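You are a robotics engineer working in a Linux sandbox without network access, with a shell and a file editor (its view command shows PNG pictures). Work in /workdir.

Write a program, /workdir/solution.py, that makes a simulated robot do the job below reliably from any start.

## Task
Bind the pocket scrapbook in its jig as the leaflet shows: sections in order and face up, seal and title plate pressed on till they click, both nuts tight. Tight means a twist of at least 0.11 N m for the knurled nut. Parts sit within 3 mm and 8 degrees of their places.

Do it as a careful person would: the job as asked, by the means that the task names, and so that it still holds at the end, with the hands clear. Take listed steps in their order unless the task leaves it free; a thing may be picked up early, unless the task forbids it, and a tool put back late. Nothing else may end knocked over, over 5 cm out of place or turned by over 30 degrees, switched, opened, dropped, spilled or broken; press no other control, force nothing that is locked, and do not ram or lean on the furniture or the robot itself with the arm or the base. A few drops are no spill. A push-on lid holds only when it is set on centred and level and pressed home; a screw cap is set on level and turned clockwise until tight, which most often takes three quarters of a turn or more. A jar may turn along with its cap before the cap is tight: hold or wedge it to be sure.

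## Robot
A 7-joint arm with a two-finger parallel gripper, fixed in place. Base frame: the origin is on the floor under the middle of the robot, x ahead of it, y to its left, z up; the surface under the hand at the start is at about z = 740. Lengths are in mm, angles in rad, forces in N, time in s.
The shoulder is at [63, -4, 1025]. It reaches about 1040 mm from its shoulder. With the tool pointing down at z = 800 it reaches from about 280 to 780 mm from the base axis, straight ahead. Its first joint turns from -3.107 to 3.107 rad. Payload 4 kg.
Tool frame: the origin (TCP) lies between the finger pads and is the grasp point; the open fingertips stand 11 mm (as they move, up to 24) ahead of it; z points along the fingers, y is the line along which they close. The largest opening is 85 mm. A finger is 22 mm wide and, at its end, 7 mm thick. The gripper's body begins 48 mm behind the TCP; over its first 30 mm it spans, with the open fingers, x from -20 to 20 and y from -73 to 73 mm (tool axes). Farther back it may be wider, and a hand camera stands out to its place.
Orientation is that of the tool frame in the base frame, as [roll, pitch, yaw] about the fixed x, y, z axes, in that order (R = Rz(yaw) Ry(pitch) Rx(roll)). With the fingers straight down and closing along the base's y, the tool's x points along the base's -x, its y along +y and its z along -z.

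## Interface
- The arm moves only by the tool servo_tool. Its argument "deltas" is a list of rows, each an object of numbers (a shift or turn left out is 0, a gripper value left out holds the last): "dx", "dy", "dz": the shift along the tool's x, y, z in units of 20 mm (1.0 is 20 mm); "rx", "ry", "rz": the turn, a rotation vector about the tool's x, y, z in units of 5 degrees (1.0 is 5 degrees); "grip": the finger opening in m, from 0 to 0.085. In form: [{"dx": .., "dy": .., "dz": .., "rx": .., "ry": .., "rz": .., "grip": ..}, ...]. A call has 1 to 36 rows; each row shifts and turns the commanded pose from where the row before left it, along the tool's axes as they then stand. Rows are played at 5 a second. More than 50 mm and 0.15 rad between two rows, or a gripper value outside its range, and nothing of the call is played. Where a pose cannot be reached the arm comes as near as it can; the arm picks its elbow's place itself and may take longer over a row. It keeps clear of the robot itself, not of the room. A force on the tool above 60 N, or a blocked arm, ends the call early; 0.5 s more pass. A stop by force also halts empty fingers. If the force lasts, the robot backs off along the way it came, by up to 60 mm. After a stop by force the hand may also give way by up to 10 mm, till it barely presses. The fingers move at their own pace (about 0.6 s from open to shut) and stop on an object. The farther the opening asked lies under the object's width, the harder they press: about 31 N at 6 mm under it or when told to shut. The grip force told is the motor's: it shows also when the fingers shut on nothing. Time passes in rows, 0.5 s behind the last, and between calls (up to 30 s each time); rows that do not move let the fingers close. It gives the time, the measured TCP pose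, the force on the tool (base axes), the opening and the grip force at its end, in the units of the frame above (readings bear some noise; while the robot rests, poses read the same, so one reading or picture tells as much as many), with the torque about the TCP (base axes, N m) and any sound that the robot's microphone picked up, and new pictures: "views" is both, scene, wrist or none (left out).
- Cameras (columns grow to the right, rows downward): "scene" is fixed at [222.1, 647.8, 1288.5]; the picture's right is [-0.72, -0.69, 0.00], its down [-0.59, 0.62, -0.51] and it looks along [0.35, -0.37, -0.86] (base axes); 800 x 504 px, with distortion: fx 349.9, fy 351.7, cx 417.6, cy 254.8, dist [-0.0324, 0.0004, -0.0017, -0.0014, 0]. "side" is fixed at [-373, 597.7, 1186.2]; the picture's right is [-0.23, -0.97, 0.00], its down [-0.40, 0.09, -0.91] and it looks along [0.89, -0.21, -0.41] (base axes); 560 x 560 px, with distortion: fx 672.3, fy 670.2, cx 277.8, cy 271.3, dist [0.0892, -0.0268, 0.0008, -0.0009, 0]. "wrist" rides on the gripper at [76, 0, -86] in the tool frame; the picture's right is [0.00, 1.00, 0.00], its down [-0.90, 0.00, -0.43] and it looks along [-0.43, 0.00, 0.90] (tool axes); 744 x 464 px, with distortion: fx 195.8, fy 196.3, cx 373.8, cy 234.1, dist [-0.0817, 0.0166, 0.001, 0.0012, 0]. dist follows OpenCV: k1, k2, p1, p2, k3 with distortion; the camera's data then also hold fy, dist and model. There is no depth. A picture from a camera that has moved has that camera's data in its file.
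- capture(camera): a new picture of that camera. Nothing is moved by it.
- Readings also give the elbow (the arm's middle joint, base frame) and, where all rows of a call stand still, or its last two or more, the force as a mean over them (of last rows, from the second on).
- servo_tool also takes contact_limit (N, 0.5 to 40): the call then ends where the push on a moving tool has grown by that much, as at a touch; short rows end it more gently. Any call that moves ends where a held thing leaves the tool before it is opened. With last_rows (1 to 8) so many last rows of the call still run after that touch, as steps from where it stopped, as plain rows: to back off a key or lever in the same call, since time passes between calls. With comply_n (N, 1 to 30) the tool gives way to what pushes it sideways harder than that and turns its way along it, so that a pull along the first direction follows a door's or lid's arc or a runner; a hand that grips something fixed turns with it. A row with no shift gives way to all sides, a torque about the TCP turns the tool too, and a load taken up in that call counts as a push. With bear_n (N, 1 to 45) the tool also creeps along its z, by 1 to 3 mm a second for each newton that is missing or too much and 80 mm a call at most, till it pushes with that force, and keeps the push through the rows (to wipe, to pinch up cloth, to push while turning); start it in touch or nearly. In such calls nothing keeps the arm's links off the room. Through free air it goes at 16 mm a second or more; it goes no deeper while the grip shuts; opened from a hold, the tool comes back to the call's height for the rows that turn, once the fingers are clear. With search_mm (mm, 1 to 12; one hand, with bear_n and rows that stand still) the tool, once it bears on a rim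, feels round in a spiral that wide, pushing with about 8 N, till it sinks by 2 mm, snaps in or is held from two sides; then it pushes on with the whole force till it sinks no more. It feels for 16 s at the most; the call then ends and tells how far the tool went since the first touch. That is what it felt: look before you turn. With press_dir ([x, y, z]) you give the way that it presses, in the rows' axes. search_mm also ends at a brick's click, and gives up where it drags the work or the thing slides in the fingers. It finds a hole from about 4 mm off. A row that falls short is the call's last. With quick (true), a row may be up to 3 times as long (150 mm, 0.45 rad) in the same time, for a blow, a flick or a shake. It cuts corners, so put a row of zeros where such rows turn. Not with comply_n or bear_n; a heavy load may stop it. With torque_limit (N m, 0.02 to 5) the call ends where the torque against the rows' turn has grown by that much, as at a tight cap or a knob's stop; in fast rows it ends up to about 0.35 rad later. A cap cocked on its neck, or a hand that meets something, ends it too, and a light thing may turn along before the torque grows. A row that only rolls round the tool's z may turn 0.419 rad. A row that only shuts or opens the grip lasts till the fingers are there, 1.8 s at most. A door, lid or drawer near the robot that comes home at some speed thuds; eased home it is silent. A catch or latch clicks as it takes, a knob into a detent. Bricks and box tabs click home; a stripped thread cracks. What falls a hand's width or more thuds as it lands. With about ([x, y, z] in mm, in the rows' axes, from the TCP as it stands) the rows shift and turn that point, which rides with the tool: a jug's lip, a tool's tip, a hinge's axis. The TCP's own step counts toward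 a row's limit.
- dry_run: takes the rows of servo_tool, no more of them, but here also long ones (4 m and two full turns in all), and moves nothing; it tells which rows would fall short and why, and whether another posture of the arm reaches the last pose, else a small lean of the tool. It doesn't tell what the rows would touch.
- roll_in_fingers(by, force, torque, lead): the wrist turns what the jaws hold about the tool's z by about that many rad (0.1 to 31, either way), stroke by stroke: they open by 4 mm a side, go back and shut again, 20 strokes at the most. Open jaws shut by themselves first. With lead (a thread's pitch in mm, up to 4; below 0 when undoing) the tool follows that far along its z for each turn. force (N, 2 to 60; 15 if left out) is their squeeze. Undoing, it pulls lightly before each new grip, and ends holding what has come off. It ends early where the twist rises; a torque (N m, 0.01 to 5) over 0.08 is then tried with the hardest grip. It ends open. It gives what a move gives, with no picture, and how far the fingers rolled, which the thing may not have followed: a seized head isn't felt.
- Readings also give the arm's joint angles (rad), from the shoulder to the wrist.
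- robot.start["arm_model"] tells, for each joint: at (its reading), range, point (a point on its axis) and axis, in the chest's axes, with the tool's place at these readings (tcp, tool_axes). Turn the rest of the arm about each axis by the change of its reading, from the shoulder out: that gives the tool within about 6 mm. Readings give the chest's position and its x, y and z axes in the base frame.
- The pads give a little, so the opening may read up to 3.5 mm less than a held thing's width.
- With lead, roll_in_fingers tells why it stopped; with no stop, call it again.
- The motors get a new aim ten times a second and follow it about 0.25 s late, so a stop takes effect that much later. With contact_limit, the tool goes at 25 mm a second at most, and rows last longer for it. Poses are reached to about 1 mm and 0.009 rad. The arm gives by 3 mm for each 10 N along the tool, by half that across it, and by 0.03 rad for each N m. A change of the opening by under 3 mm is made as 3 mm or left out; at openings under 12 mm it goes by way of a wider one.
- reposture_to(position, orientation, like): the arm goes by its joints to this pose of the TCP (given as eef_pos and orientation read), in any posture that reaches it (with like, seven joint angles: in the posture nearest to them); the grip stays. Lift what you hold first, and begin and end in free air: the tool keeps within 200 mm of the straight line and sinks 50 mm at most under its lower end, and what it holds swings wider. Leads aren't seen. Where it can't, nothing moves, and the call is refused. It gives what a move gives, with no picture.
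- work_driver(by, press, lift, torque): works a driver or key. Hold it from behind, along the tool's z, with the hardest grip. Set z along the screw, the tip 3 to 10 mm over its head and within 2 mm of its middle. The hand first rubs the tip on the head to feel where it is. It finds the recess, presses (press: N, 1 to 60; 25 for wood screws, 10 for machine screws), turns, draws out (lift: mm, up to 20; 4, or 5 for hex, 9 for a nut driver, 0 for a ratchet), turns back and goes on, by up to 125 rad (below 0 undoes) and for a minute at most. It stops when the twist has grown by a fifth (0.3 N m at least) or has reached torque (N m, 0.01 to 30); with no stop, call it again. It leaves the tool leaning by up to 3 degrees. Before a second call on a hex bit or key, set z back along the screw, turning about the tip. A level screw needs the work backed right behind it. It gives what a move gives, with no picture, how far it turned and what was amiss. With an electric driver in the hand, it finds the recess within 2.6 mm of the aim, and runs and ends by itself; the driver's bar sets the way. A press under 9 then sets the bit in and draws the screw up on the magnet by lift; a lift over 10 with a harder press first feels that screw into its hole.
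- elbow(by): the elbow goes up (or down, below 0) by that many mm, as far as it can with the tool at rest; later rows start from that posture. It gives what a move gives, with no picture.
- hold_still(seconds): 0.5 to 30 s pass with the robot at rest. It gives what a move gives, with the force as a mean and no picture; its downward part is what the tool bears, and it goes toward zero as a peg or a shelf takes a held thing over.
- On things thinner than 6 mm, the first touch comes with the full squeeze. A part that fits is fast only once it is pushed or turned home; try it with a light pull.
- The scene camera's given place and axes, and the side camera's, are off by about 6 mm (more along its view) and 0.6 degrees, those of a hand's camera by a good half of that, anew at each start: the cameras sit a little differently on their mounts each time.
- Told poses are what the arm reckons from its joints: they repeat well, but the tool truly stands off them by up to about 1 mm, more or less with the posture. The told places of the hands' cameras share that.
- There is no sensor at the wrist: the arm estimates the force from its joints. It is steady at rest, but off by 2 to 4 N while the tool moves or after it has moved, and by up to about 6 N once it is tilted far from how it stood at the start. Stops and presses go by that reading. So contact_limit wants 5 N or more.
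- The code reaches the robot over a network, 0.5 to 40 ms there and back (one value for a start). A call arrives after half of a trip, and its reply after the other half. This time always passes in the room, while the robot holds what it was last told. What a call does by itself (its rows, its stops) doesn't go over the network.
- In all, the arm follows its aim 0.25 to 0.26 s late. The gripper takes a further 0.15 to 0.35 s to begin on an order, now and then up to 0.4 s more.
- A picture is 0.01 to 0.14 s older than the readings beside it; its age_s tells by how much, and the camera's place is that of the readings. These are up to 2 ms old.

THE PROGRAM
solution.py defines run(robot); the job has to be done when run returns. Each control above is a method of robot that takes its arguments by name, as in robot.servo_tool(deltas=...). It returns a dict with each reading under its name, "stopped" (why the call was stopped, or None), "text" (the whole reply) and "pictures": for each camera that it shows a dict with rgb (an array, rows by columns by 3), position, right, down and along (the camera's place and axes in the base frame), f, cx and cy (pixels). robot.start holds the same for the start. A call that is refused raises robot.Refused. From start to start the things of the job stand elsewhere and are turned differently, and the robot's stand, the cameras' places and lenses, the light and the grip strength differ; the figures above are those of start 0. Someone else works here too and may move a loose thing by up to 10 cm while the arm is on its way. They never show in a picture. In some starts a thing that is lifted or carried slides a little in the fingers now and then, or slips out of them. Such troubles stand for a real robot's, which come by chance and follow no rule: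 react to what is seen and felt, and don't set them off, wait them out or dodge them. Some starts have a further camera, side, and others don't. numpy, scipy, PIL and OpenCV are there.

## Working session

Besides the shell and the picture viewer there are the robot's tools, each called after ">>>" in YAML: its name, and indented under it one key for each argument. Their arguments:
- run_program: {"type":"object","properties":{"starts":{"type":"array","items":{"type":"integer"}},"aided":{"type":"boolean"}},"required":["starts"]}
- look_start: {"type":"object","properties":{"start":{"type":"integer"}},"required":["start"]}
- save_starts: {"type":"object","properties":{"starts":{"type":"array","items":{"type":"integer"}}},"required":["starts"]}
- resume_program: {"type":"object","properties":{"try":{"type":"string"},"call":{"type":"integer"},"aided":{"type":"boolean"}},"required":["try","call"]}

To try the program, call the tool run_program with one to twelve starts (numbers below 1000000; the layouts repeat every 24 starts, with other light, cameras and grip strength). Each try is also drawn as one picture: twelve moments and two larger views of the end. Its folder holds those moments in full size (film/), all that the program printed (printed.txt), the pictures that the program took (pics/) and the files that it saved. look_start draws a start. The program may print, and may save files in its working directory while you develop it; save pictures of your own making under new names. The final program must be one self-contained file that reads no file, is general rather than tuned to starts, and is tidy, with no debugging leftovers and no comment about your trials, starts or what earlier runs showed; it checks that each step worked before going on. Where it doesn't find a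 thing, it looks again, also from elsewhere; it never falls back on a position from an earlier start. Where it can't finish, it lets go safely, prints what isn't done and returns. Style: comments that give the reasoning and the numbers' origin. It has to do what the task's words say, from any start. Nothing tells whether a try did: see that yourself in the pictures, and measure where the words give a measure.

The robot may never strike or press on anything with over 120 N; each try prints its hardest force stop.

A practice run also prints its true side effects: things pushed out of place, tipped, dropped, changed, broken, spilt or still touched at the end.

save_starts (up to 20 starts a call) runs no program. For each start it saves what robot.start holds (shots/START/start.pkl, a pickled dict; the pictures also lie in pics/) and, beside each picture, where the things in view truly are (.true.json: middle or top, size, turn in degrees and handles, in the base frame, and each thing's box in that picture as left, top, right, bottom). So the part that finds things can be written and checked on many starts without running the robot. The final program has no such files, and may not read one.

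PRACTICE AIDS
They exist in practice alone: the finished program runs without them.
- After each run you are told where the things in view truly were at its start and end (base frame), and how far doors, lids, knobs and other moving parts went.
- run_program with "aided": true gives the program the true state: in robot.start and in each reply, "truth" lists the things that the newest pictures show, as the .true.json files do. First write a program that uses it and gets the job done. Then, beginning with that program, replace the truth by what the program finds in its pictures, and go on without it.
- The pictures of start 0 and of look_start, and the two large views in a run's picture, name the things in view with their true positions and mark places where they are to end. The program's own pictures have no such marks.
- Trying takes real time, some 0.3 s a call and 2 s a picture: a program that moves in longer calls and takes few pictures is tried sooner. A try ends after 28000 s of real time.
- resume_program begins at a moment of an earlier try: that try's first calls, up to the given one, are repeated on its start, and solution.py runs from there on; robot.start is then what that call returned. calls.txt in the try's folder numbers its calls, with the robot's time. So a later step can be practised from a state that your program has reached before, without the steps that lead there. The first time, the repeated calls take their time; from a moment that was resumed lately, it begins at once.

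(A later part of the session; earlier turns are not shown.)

```bash
cd /workdir && cat src/30_parts* src/40_book*
```

```text
# ---------------------------------------------------------------- the parts
# Sizes are measured on the kit. Each part's frame lies in the middle of its top face: x runs across the book,
# away from the spine, and y along the spine, toward the book's head.

TABLE, RACK_FLOOR, RAILS, JIG_TOP = 740.0, 743.0, 751.0, 758.0
POSTS = np.array([(-19.0, 35.0, 0.0), (-19.0, -35.0, 0.0)])
POST_HEIGHT = 63.0  # over the back cover's underside; the last 4 mm are a cone
BRACKET_HEIGHT = 4.8

JIG_PLATE = rectangle((50, 75), z=-0.8, piece=15)  # its rounded edge shows a little under the top
BRACKET = ((28.6, 54.7), (14.7, 54.7), (14.7, 62.7), (36.6, 62.7), (36.6, 36.7), (28.6, 36.7))
JIG_BRACKETS = joined(polygon([(sx * x, sy * y) for x, y in BRACKET], z=BRACKET_HEIGHT, sign=1)
                      for sx in (-1, 1) for sy in (-1, 1))

# Spreads for a fit (x, y, z in mm; roll, pitch, yaw in rad).
LYING = (4, 4, 4, 0.03, 0.03, 0.1)  # from one picture, which tells little of a tilt
ASKEW = (4, 4, 8, 0.12, 0.12, 0.1)
FLAT = (2, 2, 0.3, 0.002, 0.002, 0.1)  # on a surface of known height
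JUST_GRIPPED = (1, 1, 0.5, 0.015, 0.015, 0.03)
UNMOVED = (0.4, 0.4, 0.3, 0.003, 0.003, 0.005)
NEARBY = (3, 2, 1.5)  # pixels; a search so short doesn't stray onto the edges of things beneath


def jig_shape(eye):
    return JIG_BRACKETS.silhouette(eye, BRACKET_HEIGHT) + JIG_PLATE.upper_rim(eye)


def posts_shape(eye, low, high):
    return joined(rod(eye, post, low, high, 2.4, piece=5) for post in POSTS)


def holes(x):
    return joined(circle((x, y, 0), 2.9, 4, weight=1.5) for y in POSTS[:, 1])


def best(fits):
    return max(fits, key=lambda fit: fit.quality)


def hole_contrast(view, pose, x, y):
    """A hole's colour against the face round it, as a logarithm."""
    hole, face = (view.colours(pose, circle((x, y, 0), radius, 2)) for radius in (1.0, 5.3))
    return np.log(hole.mean(0) / np.median(face, 0))


class Part:
    """A kind of loose part: how it is seen and how it is held."""

    name = ""
    half, thick = (0.0, 0.0), 0.0
    place = (0.0, 0.0)  # in the book's frame
    flat = None  # its outline from above
    step = 1.3  # mm a pixel when a picture is searched for it; about what the hand camera gives from 250 mm
    yaws = half_turn(3)  # 1.5 degrees off moves a board's corner by one such pixel
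    flips = (0.0,)  # turns that the flat outline doesn't tell apart but the full shape does
    twins = (0.0,)  # turns that no picture tells apart
    spins = (0.0,)  # turns that make no difference to the part at all
    least = 0.5  # the quality from which a fit is believed
    rests = ((RAILS, 2.0), (RACK_FLOOR, 1.5), (TABLE, 2.0))  # usual heights, and from how near each is taken as true
    sides = (math.pi / 2, -math.pi / 2)  # where the hand camera may point, in the part's frame
    grip_at = (0.0, 0.0)
    width = 0.0  # between the jaws
    slack = 7.0  # between each open jaw and the part
    tips = -4.5  # the fingertips' height over the part's underside, where there is room for that
    stands = 0.0  # what stands up from its top face
    shifts = (0.0,)  # of the grip along the jaws
    rolls = (0.0,)  # degrees by which the jaws may stand askew to the part's sides
    most_pitch, most_roll = 6.0, 2.0  # degrees that the hand may lean when it sets the part in the book

    @property
    def small(self):
        """One picture tells neither the distance nor the tilt of a small part."""
        return max(self.half) < 20

    def shape(self, eye):
        return self.flat.upper_rim(eye)

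    def tint(self, view):
        return view

    def likeness(self, view, pose):
        """From 0 to 1: whether the colours at this pose are the part's. Edges alone fit many things."""
        return 1.0

    def fit(self, views, guess, sigma, reaches=(5, 3, 2, 1.5)):
        fit = Fit([self.tint(view) for view in views], self.shape, guess, sigma, reaches)
        fit.quality = fit.support * min(1.0, fit.shown / 0.8) * max(self.likeness(view, fit.pose) for view in views)
        return fit

    def match(self, views, guess):
        return best(self.fit(views, guess.spun(flip), FLAT if self.small else LYING) for flip in self.flips)

    def sightings(self, view, centre, half, rests, possible):
        """The fits of this part in a square of the picture, best first. rests are heights it may lie on."""
        fits = []
        for rest in rests:
            plan = Plan(self.tint(view), at_height(centre, rest + self.thick), half, self.step)
            guesses = plan.matches(self.flat, self.yaws, 0.3, min(self.half))
            fits += [self.match([view], guess) for guess in guesses]
        kept, eye = [], view.camera.p
        for fit in sorted(fits, key=lambda fit: -fit.quality):
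            apart = all(level_gap(fit.pose.along_sight(eye, k.pose.p[2]).p, k.pose.p) > min(self.half) for k in kept)
            if fit.quality > self.least and apart and possible(self, fit.pose, eye):
                kept.append(fit)
        return kept

    def nearest(self, pose, other):
        """Of the poses that look the same as pose, the one turned most like other."""
        return min((pose.spun(turned) for turned in self.twins), key=lambda p: abs(wrap(p.yaw - other.yaw)))

    def centred(self, view, pose):
        return pose

    def resting(self, pose):
        """The height of its top, if it lies about flat on one of its usual rests."""
        flat = pose.tilt < (0.1 if self.small else 0.04)
        tops = [rest + self.thick for rest, within in self.rests if flat and abs(pose.p[2] - self.thick - rest) < within]
        return tops[0] if tops else None

    def locate(self, views, guess):
        """The full pose from two pictures, the first from about straight above."""
        tilts = [0.12 if reach > 20 else 0.03 for reach in self.half[::-1]]  # a short side shows no tilt
        sigma, eye = (4, 4, 4, *tilts, 0.1), views[0].camera.p
        if self.small:
            above = self.centred(views[0], self.fit(views[:1], guess, FLAT).pose)
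            heights = np.arange(max(above.p[2] - 14, TABLE + self.thick), above.p[2] + 15)
            z = max(heights, key=lambda z: self.fit(views[1:], above.along_sight(eye, z), UNMOVED, (1.5,)).quality)
            fit = self.fit(views, above.along_sight(eye, z), sigma, (2, 1.5))
            fit.pose = Pose.level(above.along_sight(eye, self.resting(fit.pose) or fit.pose.p[2]).p, fit.pose.yaw)
            return fit
        guesses = [guess.along_sight(eye, guess.p[2] + rise) for rise in (-3, 0, 3)]
        fit = best([self.fit(views, guess, sigma, (7, 5, 3, 2, 1.5))] + [self.fit(views, g, sigma, NEARBY) for g in guesses])
        if self.resting(fit.pose):
            flat = fit.pose.along_sight(eye, self.resting(fit.pose))
            fit = self.fit(views, Pose.level(flat.p, flat.yaw), FLAT, NEARBY)
        return fit

    def firmest(self, views, pose, shifts, sigma):
        return max((self.fit(views, pose @ shift, sigma, NEARBY) for shift in shifts), key=lambda fit: fit.support)

    def in_jaws(self, view, pose, side):
        """The fit of a part that was held at pose, but may have slid in the jaws or turned between them."""
        along, across = heading(side), heading(side + math.pi / 2)
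        shifts = [Pose(mm * UP) for mm in (0, -3, -6, 3)]
        if self.small:
            return self.firmest([view], pose, shifts, (0.3, 0.3, 1.5, 0.005, 0.005, 0.02))
        shifts += [Pose(mm * along) for mm in (-4, 4)] + [Pose(0 * UP, turn(a * across)) for a in (-0.14, -0.07, 0.07, 0.14)]
        return self.firmest([view], pose, shifts, np.r_[1 + 2 * np.abs(along[:2]), 1, 0.05 - 0.035 * np.abs(along[:2]), 0.03])

    def on_book(self, views, seat):
        """The fit of a board at its seat or stuck above it; if it isn't there, that of the board beneath."""
        rises = (0, -self.thick, *range(4, round(JIG_TOP + POST_HEIGHT - seat.p[2]) + 6, 4))
        return self.firmest(views, seat, [Pose(rise * UP) for rise in rises], (1, 1, 1.5, 0.04, 0.06, 0.02))

    def corners(self):
        x, y = self.half
        return box_corners((-x, x), (-y, y), (0, -self.thick))

    def underside(self):
        xs, ys = (np.linspace(-reach, reach, math.ceil(reach / 2) + 1) for reach in self.half)
        return box_corners(xs, ys, (-self.thick,))

    def height_at(self, pose, points):
        """The part's top under each point; 0 beside it."""
        local = pose.local(points)
        return (np.abs(local[:, :2]) < self.half).all(1) * pose(local * (1, 1, 0))[:, 2]


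class Section(Part):
    half, thick, width = (27.0, 53.0), 4.4, 54.0
    flat = rectangle(half)
    flips = (0.0, math.pi)
    shifts = (0.0, 12.0, -12.0)  # the gripper's links are 40 mm wide, and have to go between the posts
    rolls = (0.0, 2.0, -2.0, 4.0, -4.0)  # at 4 degrees one finger stands 4 mm lower than the other

    def __init__(self, name):
        self.name = name

    def shape(self, eye):
        return self.flat.upper_rim(eye) + holes(POSTS[0, 0])

    def likeness(self, view, pose):
        """A busy print can pass for holes, so the margin between the holes must also be plain."""
        rgb, seen, _ = view.plan(pose @ Pose((POSTS[0, 0], 0, 0)), (5, 26), 1.0)
        grey = np.log(np.maximum(rgb.mean(-1), 0) + 40)
        busy = np.abs(cv2.GaussianBlur(grey, (0, 0), 0.8) - cv2.GaussianBlur(grey, (0, 0), 3))
        pierced = max(np.abs(hole_contrast(view, pose, x, y)).max() for x, y, _ in POSTS)
        return ramp(busy[seen].mean() if seen.any() else 0.05, 0.2, 0.0) * ramp(pierced, -0.15, 0.25)


class FrontCover(Section):
    half, thick, width = (28.0, 54.0), 3.0, 56.0
    flat = rectangle(half)


class BackCover(Part):
    """It is taken by both posts: they stand clear of whatever the cover lies on or against."""

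    name = "back cover"
    half, thick = (28.0, 54.0), 3.0
    paper = rectangle((24, 50), sign=-1)  # pale, inside a dark border
    border = rectangle((27.9, 53.8), sign=1, weight=0.5)
    flat = paper + border
    flips = (0.0, math.pi)
    sides = (0.0, math.pi)
    grip_at, width, slack, tips = (POSTS[0, 0], 0.0), 74.8, 5.1, 28.0
    stands = 32.0
    rolls = (0.0, 2.0, -2.0)

    def board(self, eye):
        return self.paper + self.border.silhouette(eye, self.thick)

    def shape(self, eye):
        return self.board(eye) + posts_shape(eye, 2, 55)

    def likeness(self, view, pose):
        border, paper = (view.colours(pose, rectangle(half)).mean(-1) for half in ((26, 52), (20, 46)))
        return ramp(np.percentile(border, 70) / np.median(paper), 0.8, 0.6)

    def match(self, views, guess):
        # A tilt swings the posts far out of place, so the board alone gives it first.
        guess = Fit(views, self.board, guess, ASKEW, (7, 5, 3, 2)).pose
        return best(self.fit(views, guess.spun(flip), LYING, (8, 5, 3, 2, 1.5)) for flip in self.flips)


class Strip(Part):
    name, place = "brass strip", (POSTS[0, 0], 0.0)
    half, thick, width, slack, tips = (8.0, 51.0), 3.0, 16.0, 4.5, -3.0
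    flat = rectangle(half) + holes(0)
    twins = spins = (0.0, math.pi)
    rolls = (0.0, 4.0, -4.0, 8.0, -8.0, 12.0, -12.0)  # it is narrow, so both fingers still reach it
    most_pitch, most_roll = 10.0, 4.0

    def shape(self, eye):
        return rectangle(self.half).upper_rim(eye) + holes(0)

    def likeness(self, view, pose):
        face = view.colours(pose, rectangle((4, 27)))
        brassy = ramp(np.percentile(face[:, 2] / face[:, 0], 30), 1.2, 0.6)
        return brassy * ramp(max(hole_contrast(view, pose, 0, y).mean() for y in POSTS[:, 1]), 0.0, -0.5)


class Emblem(Part):
    """What is pressed into a frame on the front cover. The jaws close along the spine, clear of the posts."""

    step = 0.9
    rests = ((RAILS, 6.0), (RACK_FLOOR, 1.5), (TABLE, 2.0))  # their stands are as high as the rails
    sides = (0.0, math.pi)
    slack = 5.0
    tips = 0.5  # the fingers land on the frame, which stands 1.5 mm proud, when the emblem has just entered it
    most_pitch = 0.0


class Plate(Emblem):
    name, place = "title plate", (9.5, 24.0)
    half, thick, width = (15.0, 9.0), 5.0, 18.0
    label = rectangle((12.8, 6.9), sign=-1, piece=4, trim=1)
    flat = label
    yaws = half_turn(6)
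    twins = (0.0, math.pi)

    def shape(self, eye):
        return self.label + rectangle(self.half, piece=5, weight=0.3).upper_rim(eye)

    def centred(self, view, pose):
        """Glare on the rim passes for an end of the label, so the ends of the lettering decide."""
        grey = np.log(np.maximum(view.plan(pose, (18, 5), 0.25)[0].mean(-1), 0) + 10)
        across, along = np.abs(np.arange(-5, 5.1, 0.25)), np.abs(np.arange(-13, 13.1, 0.25))
        ink = np.abs(grey[across > 3.7].mean(0) - grey[across <= 2].mean(0))
        scores = np.correlate(np.minimum(ink, np.median(ink[32:-32])), np.select([along > 11.1, along > 8], [-1.6, 1.0]))
        return pose @ Pose(((scores.argmax() - len(scores) // 2) * 0.25 - 0.3, 0, 0))  # it stands 0.3 mm to the right

    def likeness(self, view, pose):
        """A white label with dark lettering, in a brass rim that has much less blue in it."""
        paper, rim = (view.colours(pose, rectangle(half)) for half in ((11, 5), (14.2, 8.2)))
        lettering = view.colours(pose, line((-9, 0, 0), (9, 0, 0), UP, piece=4))
        whiter = np.median(paper[:, 2] / paper[:, 0]) - np.percentile(rim[:, 2] / rim[:, 0], 70)
        return ramp(whiter, 0.0, 0.1) * ramp(lettering.mean() / np.median(paper.mean(-1)), 1.05, 0.9)


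class Seal(Emblem):
    name, place = "seal", (9.5, -24.0)
    half, thick, width = (14.0, 14.0), 7.0, 28.0
    # The wax's radius every 15 degrees, with the bee upright. Its lobes tell how the seal is turned.
    radii = (12.7, 12.1, 11.7, 11.6, 11.5, 11.6, 11.5, 11.7, 12.4, 12.7, 12.0, 11.3,
             11.2, 12.9, 12.7, 11.6, 11.5, 11.8, 11.9, 11.8, 11.5, 11.4, 11.8, 12.5)
    wax = polygon([r * heading(k * math.pi / 12) for k, r in enumerate(radii)], trim=0, sign=1)
    flat = circle((0, 0, 0), 11.9)
    yaws = (0.0,)

    def shape(self, eye):
        return self.wax.silhouette(eye, 4.0)

    def match(self, views, guess):
        return best(self.fit(views, guess.spun(angle), FLAT, NEARBY) for angle in 2 * half_turn(15))

    def nearest(self, pose, other):
        """The lobes are too faint to be told apart; they only refine a turn that is known to 15 degrees."""
        return Pose(pose.p, other.R)

    def likeness(self, view, pose):
        red, green, _ = view.colours(pose, circle((0, 0, 0), 9, 4)).T
        return ramp(np.percentile((red - green) / (red + 30), 20), 0.15, 0.35)

    def tint(self, view):
        """Red shows dark and all else pale, which hides the brass rim and the shadows beside the wax."""
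        green_share = (view.rgb[..., 1:2] + 2) / (view.rgb[..., :1] + 2)
        return view.recoloured(np.repeat(20 + 400 * np.clip(green_share - 0.35, 0, 0.45), 3, -1))


class Nut(Part):
    name = "nut"
    half, thick, width = (8.0, 8.0), 10.5, 16.0
    bore = circle((0, 0, 0), 2.6, 4, sign=1, weight=1.5)
    flat = circle((0, 0, 0), 8) + bore
    step = 0.9
    yaws = (0.0,)
    sides = spins = np.radians(np.arange(0, 360, 15))
    tips = 1.5
    most_pitch = 0.0

    def shape(self, eye):
        return circle((0, 0, 0), 8, 10).upper_rim(eye) + self.bore

    def likeness(self, view, pose):
        """A smooth face round a dark bore, and another colour beyond it on most sides."""
        face, beyond = (np.log(view.colours(pose, circle((0, 0, 0), radius, 4))) for radius in (5.3, 10.5))
        rough = np.abs(face - np.roll(face, 1, 0)).mean()
        apart = np.percentile(np.abs(beyond - np.median(face, 0)).max(-1), 30)
        return ramp(hole_contrast(view, pose, 0, 0).mean(), -0.1, -0.4) * ramp(rough, 0.14, 0.07) * ramp(apart, 0, 0.15)


class TippedNut(Part):
    """A nut that has fallen on its side; x runs along its bore."""

    name = "tipped nut"
    half, thick, width = (5.25, 8.0), 15.4, 16.0
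    flat = rectangle(half, piece=4, trim=1)
    step = 0.9
    yaws = half_turn(10)
    twins = spins = sides = (0.0, math.pi)
    tips = 2.0

    def shape(self, eye):
        middle, bore = -self.thick / 2 * UP, heading(0) * self.half[0]
        sight = unit((eye - middle) * (0, 1, 1))
        across = np.cross(heading(0), sight)
        outlines = [line(middle + 8 * out - 0.8 * bore, middle + 8 * out + 0.8 * bore, out, 4) for out in (across, -across)]
        for end in (bore, -bore):  # of the end that faces the eye, the lower half makes the outline
            rim = [middle + end + 8 * (math.cos(a) * across + math.sin(a) * sight * np.sign((end - eye) @ end))
                   for a in np.linspace(0.4, math.pi - 0.4, 4)]
            outlines += [line(a, b, unit(end)) for a, b in zip(rim, rim[1:])]
        return joined(outlines)

    def likeness(self, view, pose):
        """Brass has much less blue in it than the wood or the table round it."""
        side, beyond = (view.colours(pose, rectangle(half, z=z, trim=0)) for half, z in (((3, 5), -2), ((11, 13), -8)))
        blue, round_about = np.percentile(side[:, 2] / side[:, 0], 40), np.percentile(beyond[:, 2] / beyond[:, 0], 25)
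        return ramp(blue / round_about, 0.95, 0.7) * ramp(np.median(side[:, 1] / side[:, 0]), 0.4, 0.55)


BACK, STRIP, PLATE, SEAL, NUT, TIPPED_NUT = BackCover(), Strip(), Plate(), Seal(), Nut(), TippedNut()
# In the leaflet's order.
BOARDS = [Section(name + " section") for name in (
    "road map", "marbled", "ledger", "bus ticket", "postage", "music", "blue patterned", "moth", "dictionary",
    "shell")] + [FrontCover("front cover")]


# ---------------------------------------------------------------- the book in its jig

class Book:
    """pose is the middle of the back cover's underside; it has 0.6 mm of play in the jig."""

    def __init__(self, pose):
        self.pose = pose
        self.layers = []  # what lies on the posts, from the back cover up
        self.emblems = []
        self.nuts = []  # the posts that have one

    @property
    def top(self):
        return sum(part.thick for part in self.layers)

    def stand_at(self, pose):
        self.pose = Pose.level(at_height(pose.p, JIG_TOP), pose.yaw)

    def seat(self, part):
        """Where the part goes next."""
        place = POSTS[len(self.nuts), :2] if part is NUT else part.place
        return self.pose @ Pose((*place, self.top + part.thick))

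    def height_at(self, points, margin=0.0):
        """The top of the jig or the book, widened by margin, under each point; 0 beside them."""
        x, y, _ = np.moveaxis(self.pose.local(points), -1, 0)
        wide, long = np.abs(x) - margin, np.abs(y) - margin
        tops = [JIG_TOP * ((wide < 50) & (long < 75)),
                (JIG_TOP + BRACKET_HEIGHT) * ((wide < 37) & (long < 63) & (np.abs(y) + margin > 36))]
        if self.layers:
            boards = sum(part.thick for part in self.layers if part is not STRIP)
            tops.append((JIG_TOP + boards) * ((wide < 28) & (long < 54)))
            tops += [(JIG_TOP + boards + part.thick) * (np.abs(x - part.place[0]) < part.half[0] + margin)
                     * (np.abs(y - part.place[1]) < part.half[1] + margin)
                     for part in self.emblems + [STRIP] * (STRIP in self.layers)]
            tops += [(JIG_TOP + POST_HEIGHT) * (np.hypot(x - px, y - py) < margin + (8 if k < len(self.nuts) else 2.5))
                     for k, (px, py, _) in enumerate(POSTS)]
        return np.max(tops, 0)

    def shape(self, eye):
        """The posts count most; what lies on them, and the jig, may be half a millimetre off."""
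        jig = jig_shape(eye)
        if not self.layers:
            return jig
        middles = jig.points.mean(1)
        sight = (eye - middles) / (eye[2] - middles[:, 2:])
        passing = middles + sight * (np.linspace(6, max(self.top, 6), 8)[:, None, None] - middles[:, 2:])
        hidden = ((np.abs(passing[..., 0]) < 29) & (np.abs(passing[..., 1]) < 55)).any(0)
        outlines = [jig.only(~hidden).moved(0, 0.15), posts_shape(eye, self.top + 1, POST_HEIGHT - 5)]
        for layer in range(len(self.layers) - 1 - (self.layers[-1] is STRIP), len(self.layers)):
            part = self.layers[layer]
            origin = np.array([*part.place, sum(p.thick for p in self.layers[:layer + 1])])
            rim = part.board(eye - origin) if part is BACK else rectangle(part.half).upper_rim(eye - origin)
            outlines.append(rim.moved(origin, 0.4))
        return joined(outlines)

    def fit(self, views, guess):
        return Fit(views, self.shape, guess, (3, 3, 0.7, 0.001, 0.001, 0.05))

    def search(self, views):
        """The best fit within 200 mm of where it stood."""
        outlines = [(JIG_PLATE + JIG_BRACKETS if self.top < 15 else JIG_PLATE, 1.0)]
        outlines += [(rectangle(BACK.half), self.top)] * bool(self.layers)
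        guesses, yaws = [self.pose], self.pose.yaw + half_turn(3) - math.pi / 2
        for view, (outline, height) in itertools.product(views, outlines):
            plan = Plan(view, at_height(self.pose.p, JIG_TOP + height), 270, 1.3)
            guesses += [pose.at_height(JIG_TOP) for pose in plan.matches(outline, yaws, 0.2, 25, 4)]
        fits = [Fit(views, self.shape, guess, (5, 5, 0.7, 0.001, 0.001, 0.1), (8, 5, 3, 2, 1.5)) for guess in guesses]
        return max(fits, key=lambda fit: fit.support * min(fit.shown, 0.7))

    def on_posts(self, part, pose):
        """Whether the posts go through the holes of a board at this pose."""
        seat, own = self.seat(part), POSTS - (*part.place, 0)
        return all(level_gap(hole, post) < 3 for hole, post in zip(part.nearest(pose, seat)(own), seat(own)))

    def explains(self, part, pose, eye):
        """Whether what looks like a loose part at this pose, seen from eye, is rather the jig or the book."""
        under = self.height_at(pose.p, -3)
        if pose.p[2] < min(under, JIG_TOP + self.top) - 2:
            return True
        top = JIG_TOP + (POST_HEIGHT if part is NUT else self.top)
        at = self.pose.local(pose.along_sight(eye, top).p)
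        if part is NUT:
            return any(level_gap(at, post) < 8 for post in self.nuts)
        return part in BOARDS and level_gap(at, (0, 0)) < 8 and pose.p[2] < top + 2.5
```

```bash
cd /workdir && cat src/50_stock* src/57_grasp*
```

```text
# ---------------------------------------------------------------- the loose parts on the table

def table_colour(view, jig):
    """The bare table's colour, which stands for the light and the camera's colour cast."""
    rgb, seen, _ = view.plan(Pose(at_height(jig.p, TABLE), jig.R), (380, 170), 2.0)
    rgb = cv2.GaussianBlur(rgb, (0, 0), 1)
    rough = cv2.GaussianBlur(np.abs(cv2.Laplacian(rgb.mean(-1), cv2.CV_32F)), (0, 0), 2)
    high, low = rgb.max(-1), rgb.min(-1)
    return np.median(rgb[seen & (high < 235) & (low > 0.68 * high) & (rough < np.percentile(rough[seen], 40))], 0)


def looks(view, pose, table):
    """What tells the boards apart, and how far this picture can be trusted with it (0 to 1).

    Pale paper burns out in full light, so only the shadiest third of the margin and of the page is used.
    """
    rgb, seen, points = view.plan(pose, (24, 49), 1.0)
    x, y, _ = np.moveaxis(pose.local(points), -1, 0)
    margin, page = seen & (x < -13) & (np.abs(np.abs(y) - 35) > 6), seen & (x > -8)
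    if margin.sum() < 150 or page.sum() < 600:
        return np.zeros(len(LOOKS_SPREAD)), 0.0
    colour = np.log((np.clip(rgb, 0, 255) + 8) / (table + 8)).astype(np.float32)

    def blurred(region, mm):
        mask = np.repeat(region[..., None], 3, -1).astype(np.float32)
        return cv2.GaussianBlur(colour * mask, (0, 0), mm) / (cv2.GaussianBlur(mask, (0, 0), mm) + 1e-6)

    def shadiest(region, mm):
        light = blurred(region, mm).mean(-1)
        return region & (light <= np.percentile(light[region], 35))

    shady_margin, shady_page = shadiest(margin, 2), shadiest(page, 10)
    paper = np.median(colour[shady_margin], 0)
    printing = (colour - blurred(page, 4))[shady_page]
    strength = np.sqrt((printing ** 2).mean()) + 0.002
    ink, hues = printing.mean(1) / strength, (printing[:, ::2] - printing[:, 1:2]) / strength
    features = np.r_[paper[::2] - paper[1], paper.mean(), hues.std(0), ink @ hues / len(ink),
                     (ink ** 3).mean() / (ink.std() + 0.01) ** 3, math.log(strength)]
    white = (rgb[shady_page].min(-1) > 240).mean()
    clipped = np.mean([(rgb[region].max(-1) > 250).mean() for region in (shady_margin, shady_page)])
    near = min(1.0, 200 / np.linalg.norm(view.camera.p - pose.p))
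    return features, (1 - white) * (1 - 0.7 * clipped) * near ** 2


# Each board's looks run from the first row, in shade, to the second, in glare. Columns: the paper's red and blue
# against its green, and its lightness; how much the print varies in red and blue; how these go with its darkness;
# how sparse the print is, and how strong. All but the sparseness stem from logarithms of the colours.
LOOKS = np.array([
    [(0.06, 0.03, -0.26, 0.43, 0.18, -0.07, -0.05, -1.02, -2.29),  # road map
     (0.03, 0.10, 0.47, 0.96, 0.30, -0.23, -0.17, -2.08, -3.33)],
    [(1.06, -0.37, -0.68, 0.72, 0.29, -0.62, 0.24, -0.42, -1.33),  # marbled
     (0.44, -0.11, 0.09, 0.73, 0.38, -0.60, 0.30, -0.82, -2.38)],
    [(-0.26, -0.26, -0.61, 0.58, 0.33, -0.15, 0.24, -1.69, -2.67),  # ledger
     (-0.20, -0.11, 0.33, 1.33, 0.14, -0.81, 0.05, -2.02, -3.23)],
    [(0.23, -1.25, -0.38, 0.13, 0.71, -0.10, 0.51, -1.33, -1.73),  # bus ticket
     (-0.03, -0.08, 0.40, 0.35, 0.47, -0.26, 0.42, -1.44, -2.48)],
    [(0.29, 0.41, -0.78, 0.53, 0.42, 0.10, -0.27, -0.18, -1.76),  # postage
     (0.17, 0.33, 0.34, 0.68, 0.42, 0.51, -0.33, -1.29, -1.90)],
    [(0.12, -0.16, 0.01, 0.08, 0.17, -0.05, 0.13, -3.75, -2.52),  # music
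     (0.01, 0.09, 0.38, 0.28, 0.82, -0.22, 0.63, -2.80, -2.00)],
    [(-0.48, 0.27, -0.39, 0.52, 0.25, 0.42, -0.17, -1.10, -2.00),  # blue patterned
     (-0.30, 0.13, 0.40, 1.21, 0.20, 0.85, -0.12, -1.63, -3.08)],
    [(0.56, -0.92, -0.38, 0.59, 1.26, -0.15, 0.36, -3.59, -1.84),  # moth
     (0.08, -0.20, 0.25, 0.32, 0.61, -0.20, 0.21, -3.68, -2.05)],
    [(0.10, -0.06, -1.06, 0.21, 0.26, -0.05, 0.10, -1.58, -2.54),  # dictionary
     (0.05, 0.05, 0.20, 0.11, 0.12, -0.02, 0.01, -2.17, -3.06)],
    [(0.44, 0.11, -0.12, 0.42, 0.46, -0.12, 0.28, -2.86, -2.40),  # shell
     (0.02, 0.11, 0.44, 0.57, 0.53, -0.49, 0.38, -3.09, -2.84)],
    [(-0.23, -0.10, -1.27, 0.12, 0.23, -0.05, 0.20, -0.85, -1.58),  # front cover
     (-0.20, -0.08, -0.78, 0.21, 0.67, -0.19, 0.55, -1.17, -1.42)],
])
LOOKS_SPREAD = np.array((0.04, 0.05, 0.29, 0.06, 0.08, 0.05, 0.06, 0.51, 0.34))


def misfit(features):
    """For each board, how unlike it these looks are. One stray feature counts for little."""
    offset, span = (features - LOOKS[:, 0]) / LOOKS_SPREAD, (LOOKS[:, 1] - LOOKS[:, 0]) / LOOKS_SPREAD
    glare = np.clip((offset * span).sum(-1) / (span ** 2).sum(-1), -0.15, 1.15)
    return 3 * np.log1p((offset - glare[:, None] * span) ** 2 / 5).sum(-1)


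MOST_DOUBT = 25.0  # true sightings stay under 20
CLEAR_LEAD = 12.0  # of a naming over the next best; good pictures give 15 to 60


class Track:
    """A thing seen on the table, and what all its pictures say."""

    def __init__(self, pose):
        self.pose, self.quality = pose, 0.0
        self.strikes = 0  # close looks and grips that didn't bear it out
        # Until a picture shows its print, it is a poor likeness of every board.
        self.misfits, self.weight = np.full(len(BOARDS), 1.2), 0.1

    def learn(self, features, weight):
        # The best pictures count far more than the many from afar.
        self.misfits, self.weight = self.misfits + weight ** 2 * misfit(features), self.weight + weight ** 2

    def doubt(self, part):
        doubt = 20 * (1 - self.quality) + 5 * self.strikes
        if part in BOARDS:  # what it is more like some other board counts twice
            doubt += (2 * self.misfits[BOARDS.index(part)] - self.misfits.min()) / self.weight
        return doubt


class Stock:
    """The parts that still lie about. The boards share one list, and are told apart all together."""

    def __init__(self, book, table):
        self.book, self.table = book, table
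        self.layout = book.pose  # where the jig stood at first, which tells where the table is free
        self.boards = []
        self.others = {part: [] for part in (BACK, PLATE, SEAL, STRIP, NUT, TIPPED_NUT)}
        self.last_seen = {}  # the poses of parts that are no longer where they were
        self.handled = set()  # parts that the jaws have closed on
        self.bare = []  # free points of the table
        self.vacated = []  # poses on the rails from which boards were taken

    def tracks(self, part):
        return self.others.get(part, self.boards)

    def note(self, view, part, centre, half, rests):
        """Searches a picture for parts of this kind, and returns the tracks of those seen."""
        seen = []
        for fit in part.sightings(view, centre, half, rests, self.possible):
            features, weight = looks(view, fit.pose, self.table) if part in BOARDS else (None, 0.0)

            def same(track):
                contrary = weight and weight * (misfit(features)[track.misfits.argmin()] - misfit(features).min())
                return (level_gap(track.pose.p, fit.pose.p) < min(part.half) and track not in seen
                        and (alike(track.pose, fit.pose, 6, 0.1) or contrary < 4))

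            track = next(filter(same, self.tracks(part)), None)
            if track is None:
                track = Track(self.last_seen.get(part, self.layout))
                self.tracks(part).append(track)
            track.pose, track.quality = part.nearest(fit.pose, track.pose), max(track.quality, fit.quality)
            if weight:
                track.learn(features, weight * fit.quality)
            seen.append(track)
        return seen

    def possible(self, part, pose, eye):
        """Only the book is high enough to prop a part up far over the racks."""
        propped = self.book.height_at(pose.p, max(part.half)) > 0
        highest = JIG_TOP + POST_HEIGHT + 15 if propped else RAILS + 25
        return TABLE - 5 < pose.p[2] < highest and not self.book.explains(part, pose, eye)

    def doubts(self, part):
        """The wanted parts of this kind, and a row of doubts for each: about every track, then about having none."""
        wanted = [board for board in BOARDS if board not in self.book.layers] if part in BOARDS else [part]
        rows = [[track.doubt(p) for track in self.tracks(part)] + [MOST_DOUBT] * len(wanted) for p in wanted]
        return wanted, np.array(rows, ndmin=2)

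    def named(self, part):
        """The track of each part of this kind that has one."""
        tracks, (wanted, doubts) = self.tracks(part), self.doubts(part)
        return {p: tracks[column] for p, column in zip(wanted, linear_sum_assignment(doubts)[1]) if column < len(tracks)}

    def unclear(self):
        """The tracks that would get other names, or lose theirs, at little cost."""
        doubts, tracks = self.doubts(BOARDS[0])[1], set()
        rows, columns = linear_sum_assignment(doubts)
        for row, column in zip(rows, columns):
            changed = doubts.copy()
            changed[row, column if column < len(self.boards) else slice(len(self.boards), None)] = 1e3
            others = linear_sum_assignment(changed)[1]
            if changed[rows, others].sum() - doubts[rows, columns].sum() < CLEAR_LEAD or column >= len(self.boards):
                tracks.update(columns[columns != others], others[columns != others])
        return [track for k, track in enumerate(self.boards) if k in tracks]

    def likeliest(self, part):
        return self.named(part).get(part)

    def neighbours(self, part):
        """The other boards that lie about, with their poses."""
        return [(board, track.pose) for board, track in self.named(BOARDS[0]).items() if board is not part]

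    def taken_places(self, part):
        return ([pose.p for _, pose in self.neighbours(part)]
                + [track.pose.p for tracks in self.others.values() for track in tracks])

    def put(self, part, track, pose):
        track.pose = pose
        self.tracks(part).append(track)

    def forget(self, part, track):
        self.tracks(part).remove(track)

    def taken(self, part, track):
        self.forget(part, track)
        on_rails = track.pose.tilt < 0.02 and abs(track.pose.p[2] - part.thick - RAILS) < 1
        if on_rails and part in BOARDS + [BACK]:
            self.vacated.append(track.pose)
        if part is PLATE and not self.tracks(SEAL):  # the seal lies beside it on their tray, the same way up
            self.put(SEAL, Track(None), track.pose @ Pose((-64, 0, SEAL.thick - PLATE.thick)))

    def note_bare(self, view):
        """Notes points of the table, between the racks' front and back, with room for a board."""
        plan = Plan(view, at_height(view.camera.p, TABLE), 300, 2.0)
        hue = np.log(cv2.GaussianBlur(np.maximum(plan.rgb, 0), (0, 0), 1.5) + 8) - np.log(self.table + 8)
        bare = plan.seen & (plan.steepness < 0.05) & (np.ptp(hue, axis=-1) < 0.2)
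        room = plan.step * cv2.distanceTransform(np.pad(bare, 1).astype(np.uint8), cv2.DIST_L2, 5)[1:-1, 1:-1]
        # A wall beyond the table's rim is as plain as the table, but doesn't join up with what lies round the racks.
        patches = cv2.connectedComponents((room > 3).astype(np.uint8))[1]
        table_top = np.isin(patches, patches[(room > 3) & (np.abs(self.layout.local(plan.points)[..., 0]) < 330)])
        points = plan.points[::10, ::10][(table_top & (room > 64))[::10, ::10]]
        self.bare += [point for point in points if np.all(np.abs(self.layout.local(point)[:2]) < (480, 130))]


# ---------------------------------------------------------------- choosing a grasp

FINGER_HALF = 11.0
PITCHES = (0, 3, -3, 6, -6, *(sign * degrees for degrees in range(10, 51, 5) for sign in (1, -1)))
# What is known to be free, in the jig's frame: the racks end about 330 mm to either side, the table some way
# beyond, and the leaflet leans back from about 170 mm behind the jig.
FREE_SIDE, FREE_BACK = 410.0, 170.0


@functools.cache
def hand_points(opening):
    """Points all over the hand, a few mm apart, in the tool frame: gripper, camera housing and wrist."""
    wrist = np.array([48 * heading(k * math.pi / 4) + z * UP for k in range(8) for z in (-110, -310)])
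    hulls = hand_hulls(opening) + [box_corners((50, 100), (-25, 25), (-75, -130)), wrist]
    points = np.vstack([(hull[:, None] * share + hull * (1 - share)).reshape(-1, 3)
                        for hull in hulls for share in np.linspace(0, 0.5, 5)])
    return points[np.unique(np.round(points / 4), axis=0, return_index=True)[1]]


class Grasp:
    """A way to hold a part that lies at pose. tool is the tool's pose in the part's frame.

    A pitch (about the line on which the jaws close) or a roll leans the hand back toward the robot, for parts
    that an upright hand can't reach.
    """

    def __init__(self, part, pose, side, pitch, roll, shift, slack):
        # Where a part lies aslant on its edge, the jaws close level and at that edge's height.
        slope = 0.0 if part.stands else math.asin(pose.R[2] @ heading(side + math.pi / 2))
        frame = Pose(-abs(math.sin(slope)) * part.width / 2 * pose.R[2], turn(-slope * heading(side)))
        on_rails = pose.tilt < 0.05 and abs(pose.p[2] - part.thick - RAILS) < 2
        room = RAILS - RACK_FLOOR - 1 if on_rails else 0.0
        pitched = downward(side) @ turn((0, math.radians(pitch), 0))
        R = pitched @ turn((math.radians(roll), 0, 0))
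        corner = FINGER_HALF * abs(pitched[2, 0]) + (part.width / 2 + 4) * abs(R[2, 1])
        tips = max(part.tips, corner - room)
        # Leaning fingers meet the part with their lowest corner, so they go on till that is at its middle.
        tip = (np.array([*part.grip_at, tips - part.thick]) + shift * heading(side)
               + FINGER_HALF * at_height(pitched[:, 2], 0))
        self.part, self.side = part, side
        self.tool = frame @ Pose(tip - R[:, 2] * fingertip(part.width), R)
        self.way_out = frame.R @ (UP - 0.5 * at_height(R[:, 2], 0))
        self.width = part.width * math.cos(slope)
        self.opening = min(round(self.width + 2 * slack), 85)
        self.clearance = tips - corner  # of the lowest finger over the part's underside
        self.spare = max(-self.clearance, 0.0) + 1.5  # by so much the fingers may stop short and still hold
        self.upright = abs(pitch) <= part.most_pitch and abs(roll) <= part.most_roll

    def over(self, pose, height=0.0, back=0.0):
        """The tool's pose on its way in to a part at pose; back draws the camera more nearly over the part."""
        return pose @ self.tool.shifted(height * self.way_out - back * self.upright * heading(self.side))

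    def way_in(self, pose):
        far = ((80, 64), (50, 26)) if self.part.small else ((75, 35), (50, 17))
        return [self.over(pose, height, back) for height, back in (*far, (30, 0), (15, 0), (0, 0))]

    def spin_for(self, seat):
        """The seat, turned as the part allows, that suits the wrist best; None if the hand can't get there."""
        seats = [seat.spun(spin) for spin in self.part.spins]
        seats = [s for s in seats if self.upright and in_reach(self.over(s)) and in_reach(self.over(s, 50))]
        return min(seats, key=lambda s: abs(stance(self.over(s))[0]), default=None)


def overlap(points, stock, part, margin=0.0):
    """How deep (mm) the lowest of these points is in the book, or in another board than part."""
    points = points[points[:, 2] < JIG_TOP + POST_HEIGHT + 10]
    tops = [stock.book.height_at(points, margin)]
    tops += [board.height_at(pose, points) for board, pose in stock.neighbours(part)
             if len(points) and level_gap(pose.p, points.mean(0)) < 200]
    return (np.max(tops, 0) - points[:, 2]).max(initial=-np.inf)


def crowding(tools, opening, point, stock):
    """How far (mm) the hand stands out of the space known to be free, when it works at this point."""
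    points, at = hand_points(opening), stock.layout.local(point)
    hand = np.vstack([stock.layout.local(tool(points)) for tool in tools])
    height = hand[:, 2] + JIG_TOP - TABLE
    beside = np.abs(hand[:, 0]).max() - max(FREE_SIDE, abs(at[0]) + 25)
    behind = (hand[:, 1] - 0.5 * height).max() - max(FREE_BACK, at[1] + 15)
    low = RAILS + 15 - TABLE - height[np.tile(points[:, 2] < -40, len(tools))].min()  # the body over the racks
    return max(beside, 0) + max(behind, 0) + 10 * max(low, 0)


def choose_grasp(part, pose, stock, failed=(), most=150.0):
    """The easiest grasp on a part at pose, best one that can take it straight to the book; None if there is none.

    Costs are in degrees of pitch, up to most. failed holds tool poses that came to nothing; their like is avoided.
    """
    choices = [(abs(pitch) + 3 * abs(roll) + 0.15 * abs(shift) + 3 * (part.slack - slack), side, pitch, roll, shift, slack)
               for side, pitch, roll, shift, slack
               in itertools.product(part.sides, PITCHES, part.rolls, part.shifts, (part.slack, 3.0))]
    chosen, least = None, most
    for cost, *choice in sorted(choices):
        if cost >= least:
            break
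        grasp = Grasp(part, pose, *choice)
        tool = grasp.over(pose)
        if not (in_reach(tool) and in_reach(grasp.over(pose, 25))):
            continue
        cost += abs(stance(tool)[0])
        cost += 25 * (grasp.spin_for(stock.book.seat(part)) is None)  # it would have to be set down and taken again
        cost += sum(15 * ramp(level_gap(tool.p, f.p) / 15 + np.linalg.norm(turn_vector(f.R.T @ tool.R)), 1, 0)
                    for f in failed)
        if cost >= least:
            continue
        way = grasp.way_in(pose)
        cost += crowding(way[::4], grasp.opening, pose.p, stock)
        hand = np.vstack([step(hand_points(grasp.opening)) for step in way])
        # The fingertips may come down on what the part lies on.
        if cost < least and overlap(hand, stock, part, 2.0) < grasp.spare:
            chosen, least = grasp, cost
    return chosen
```

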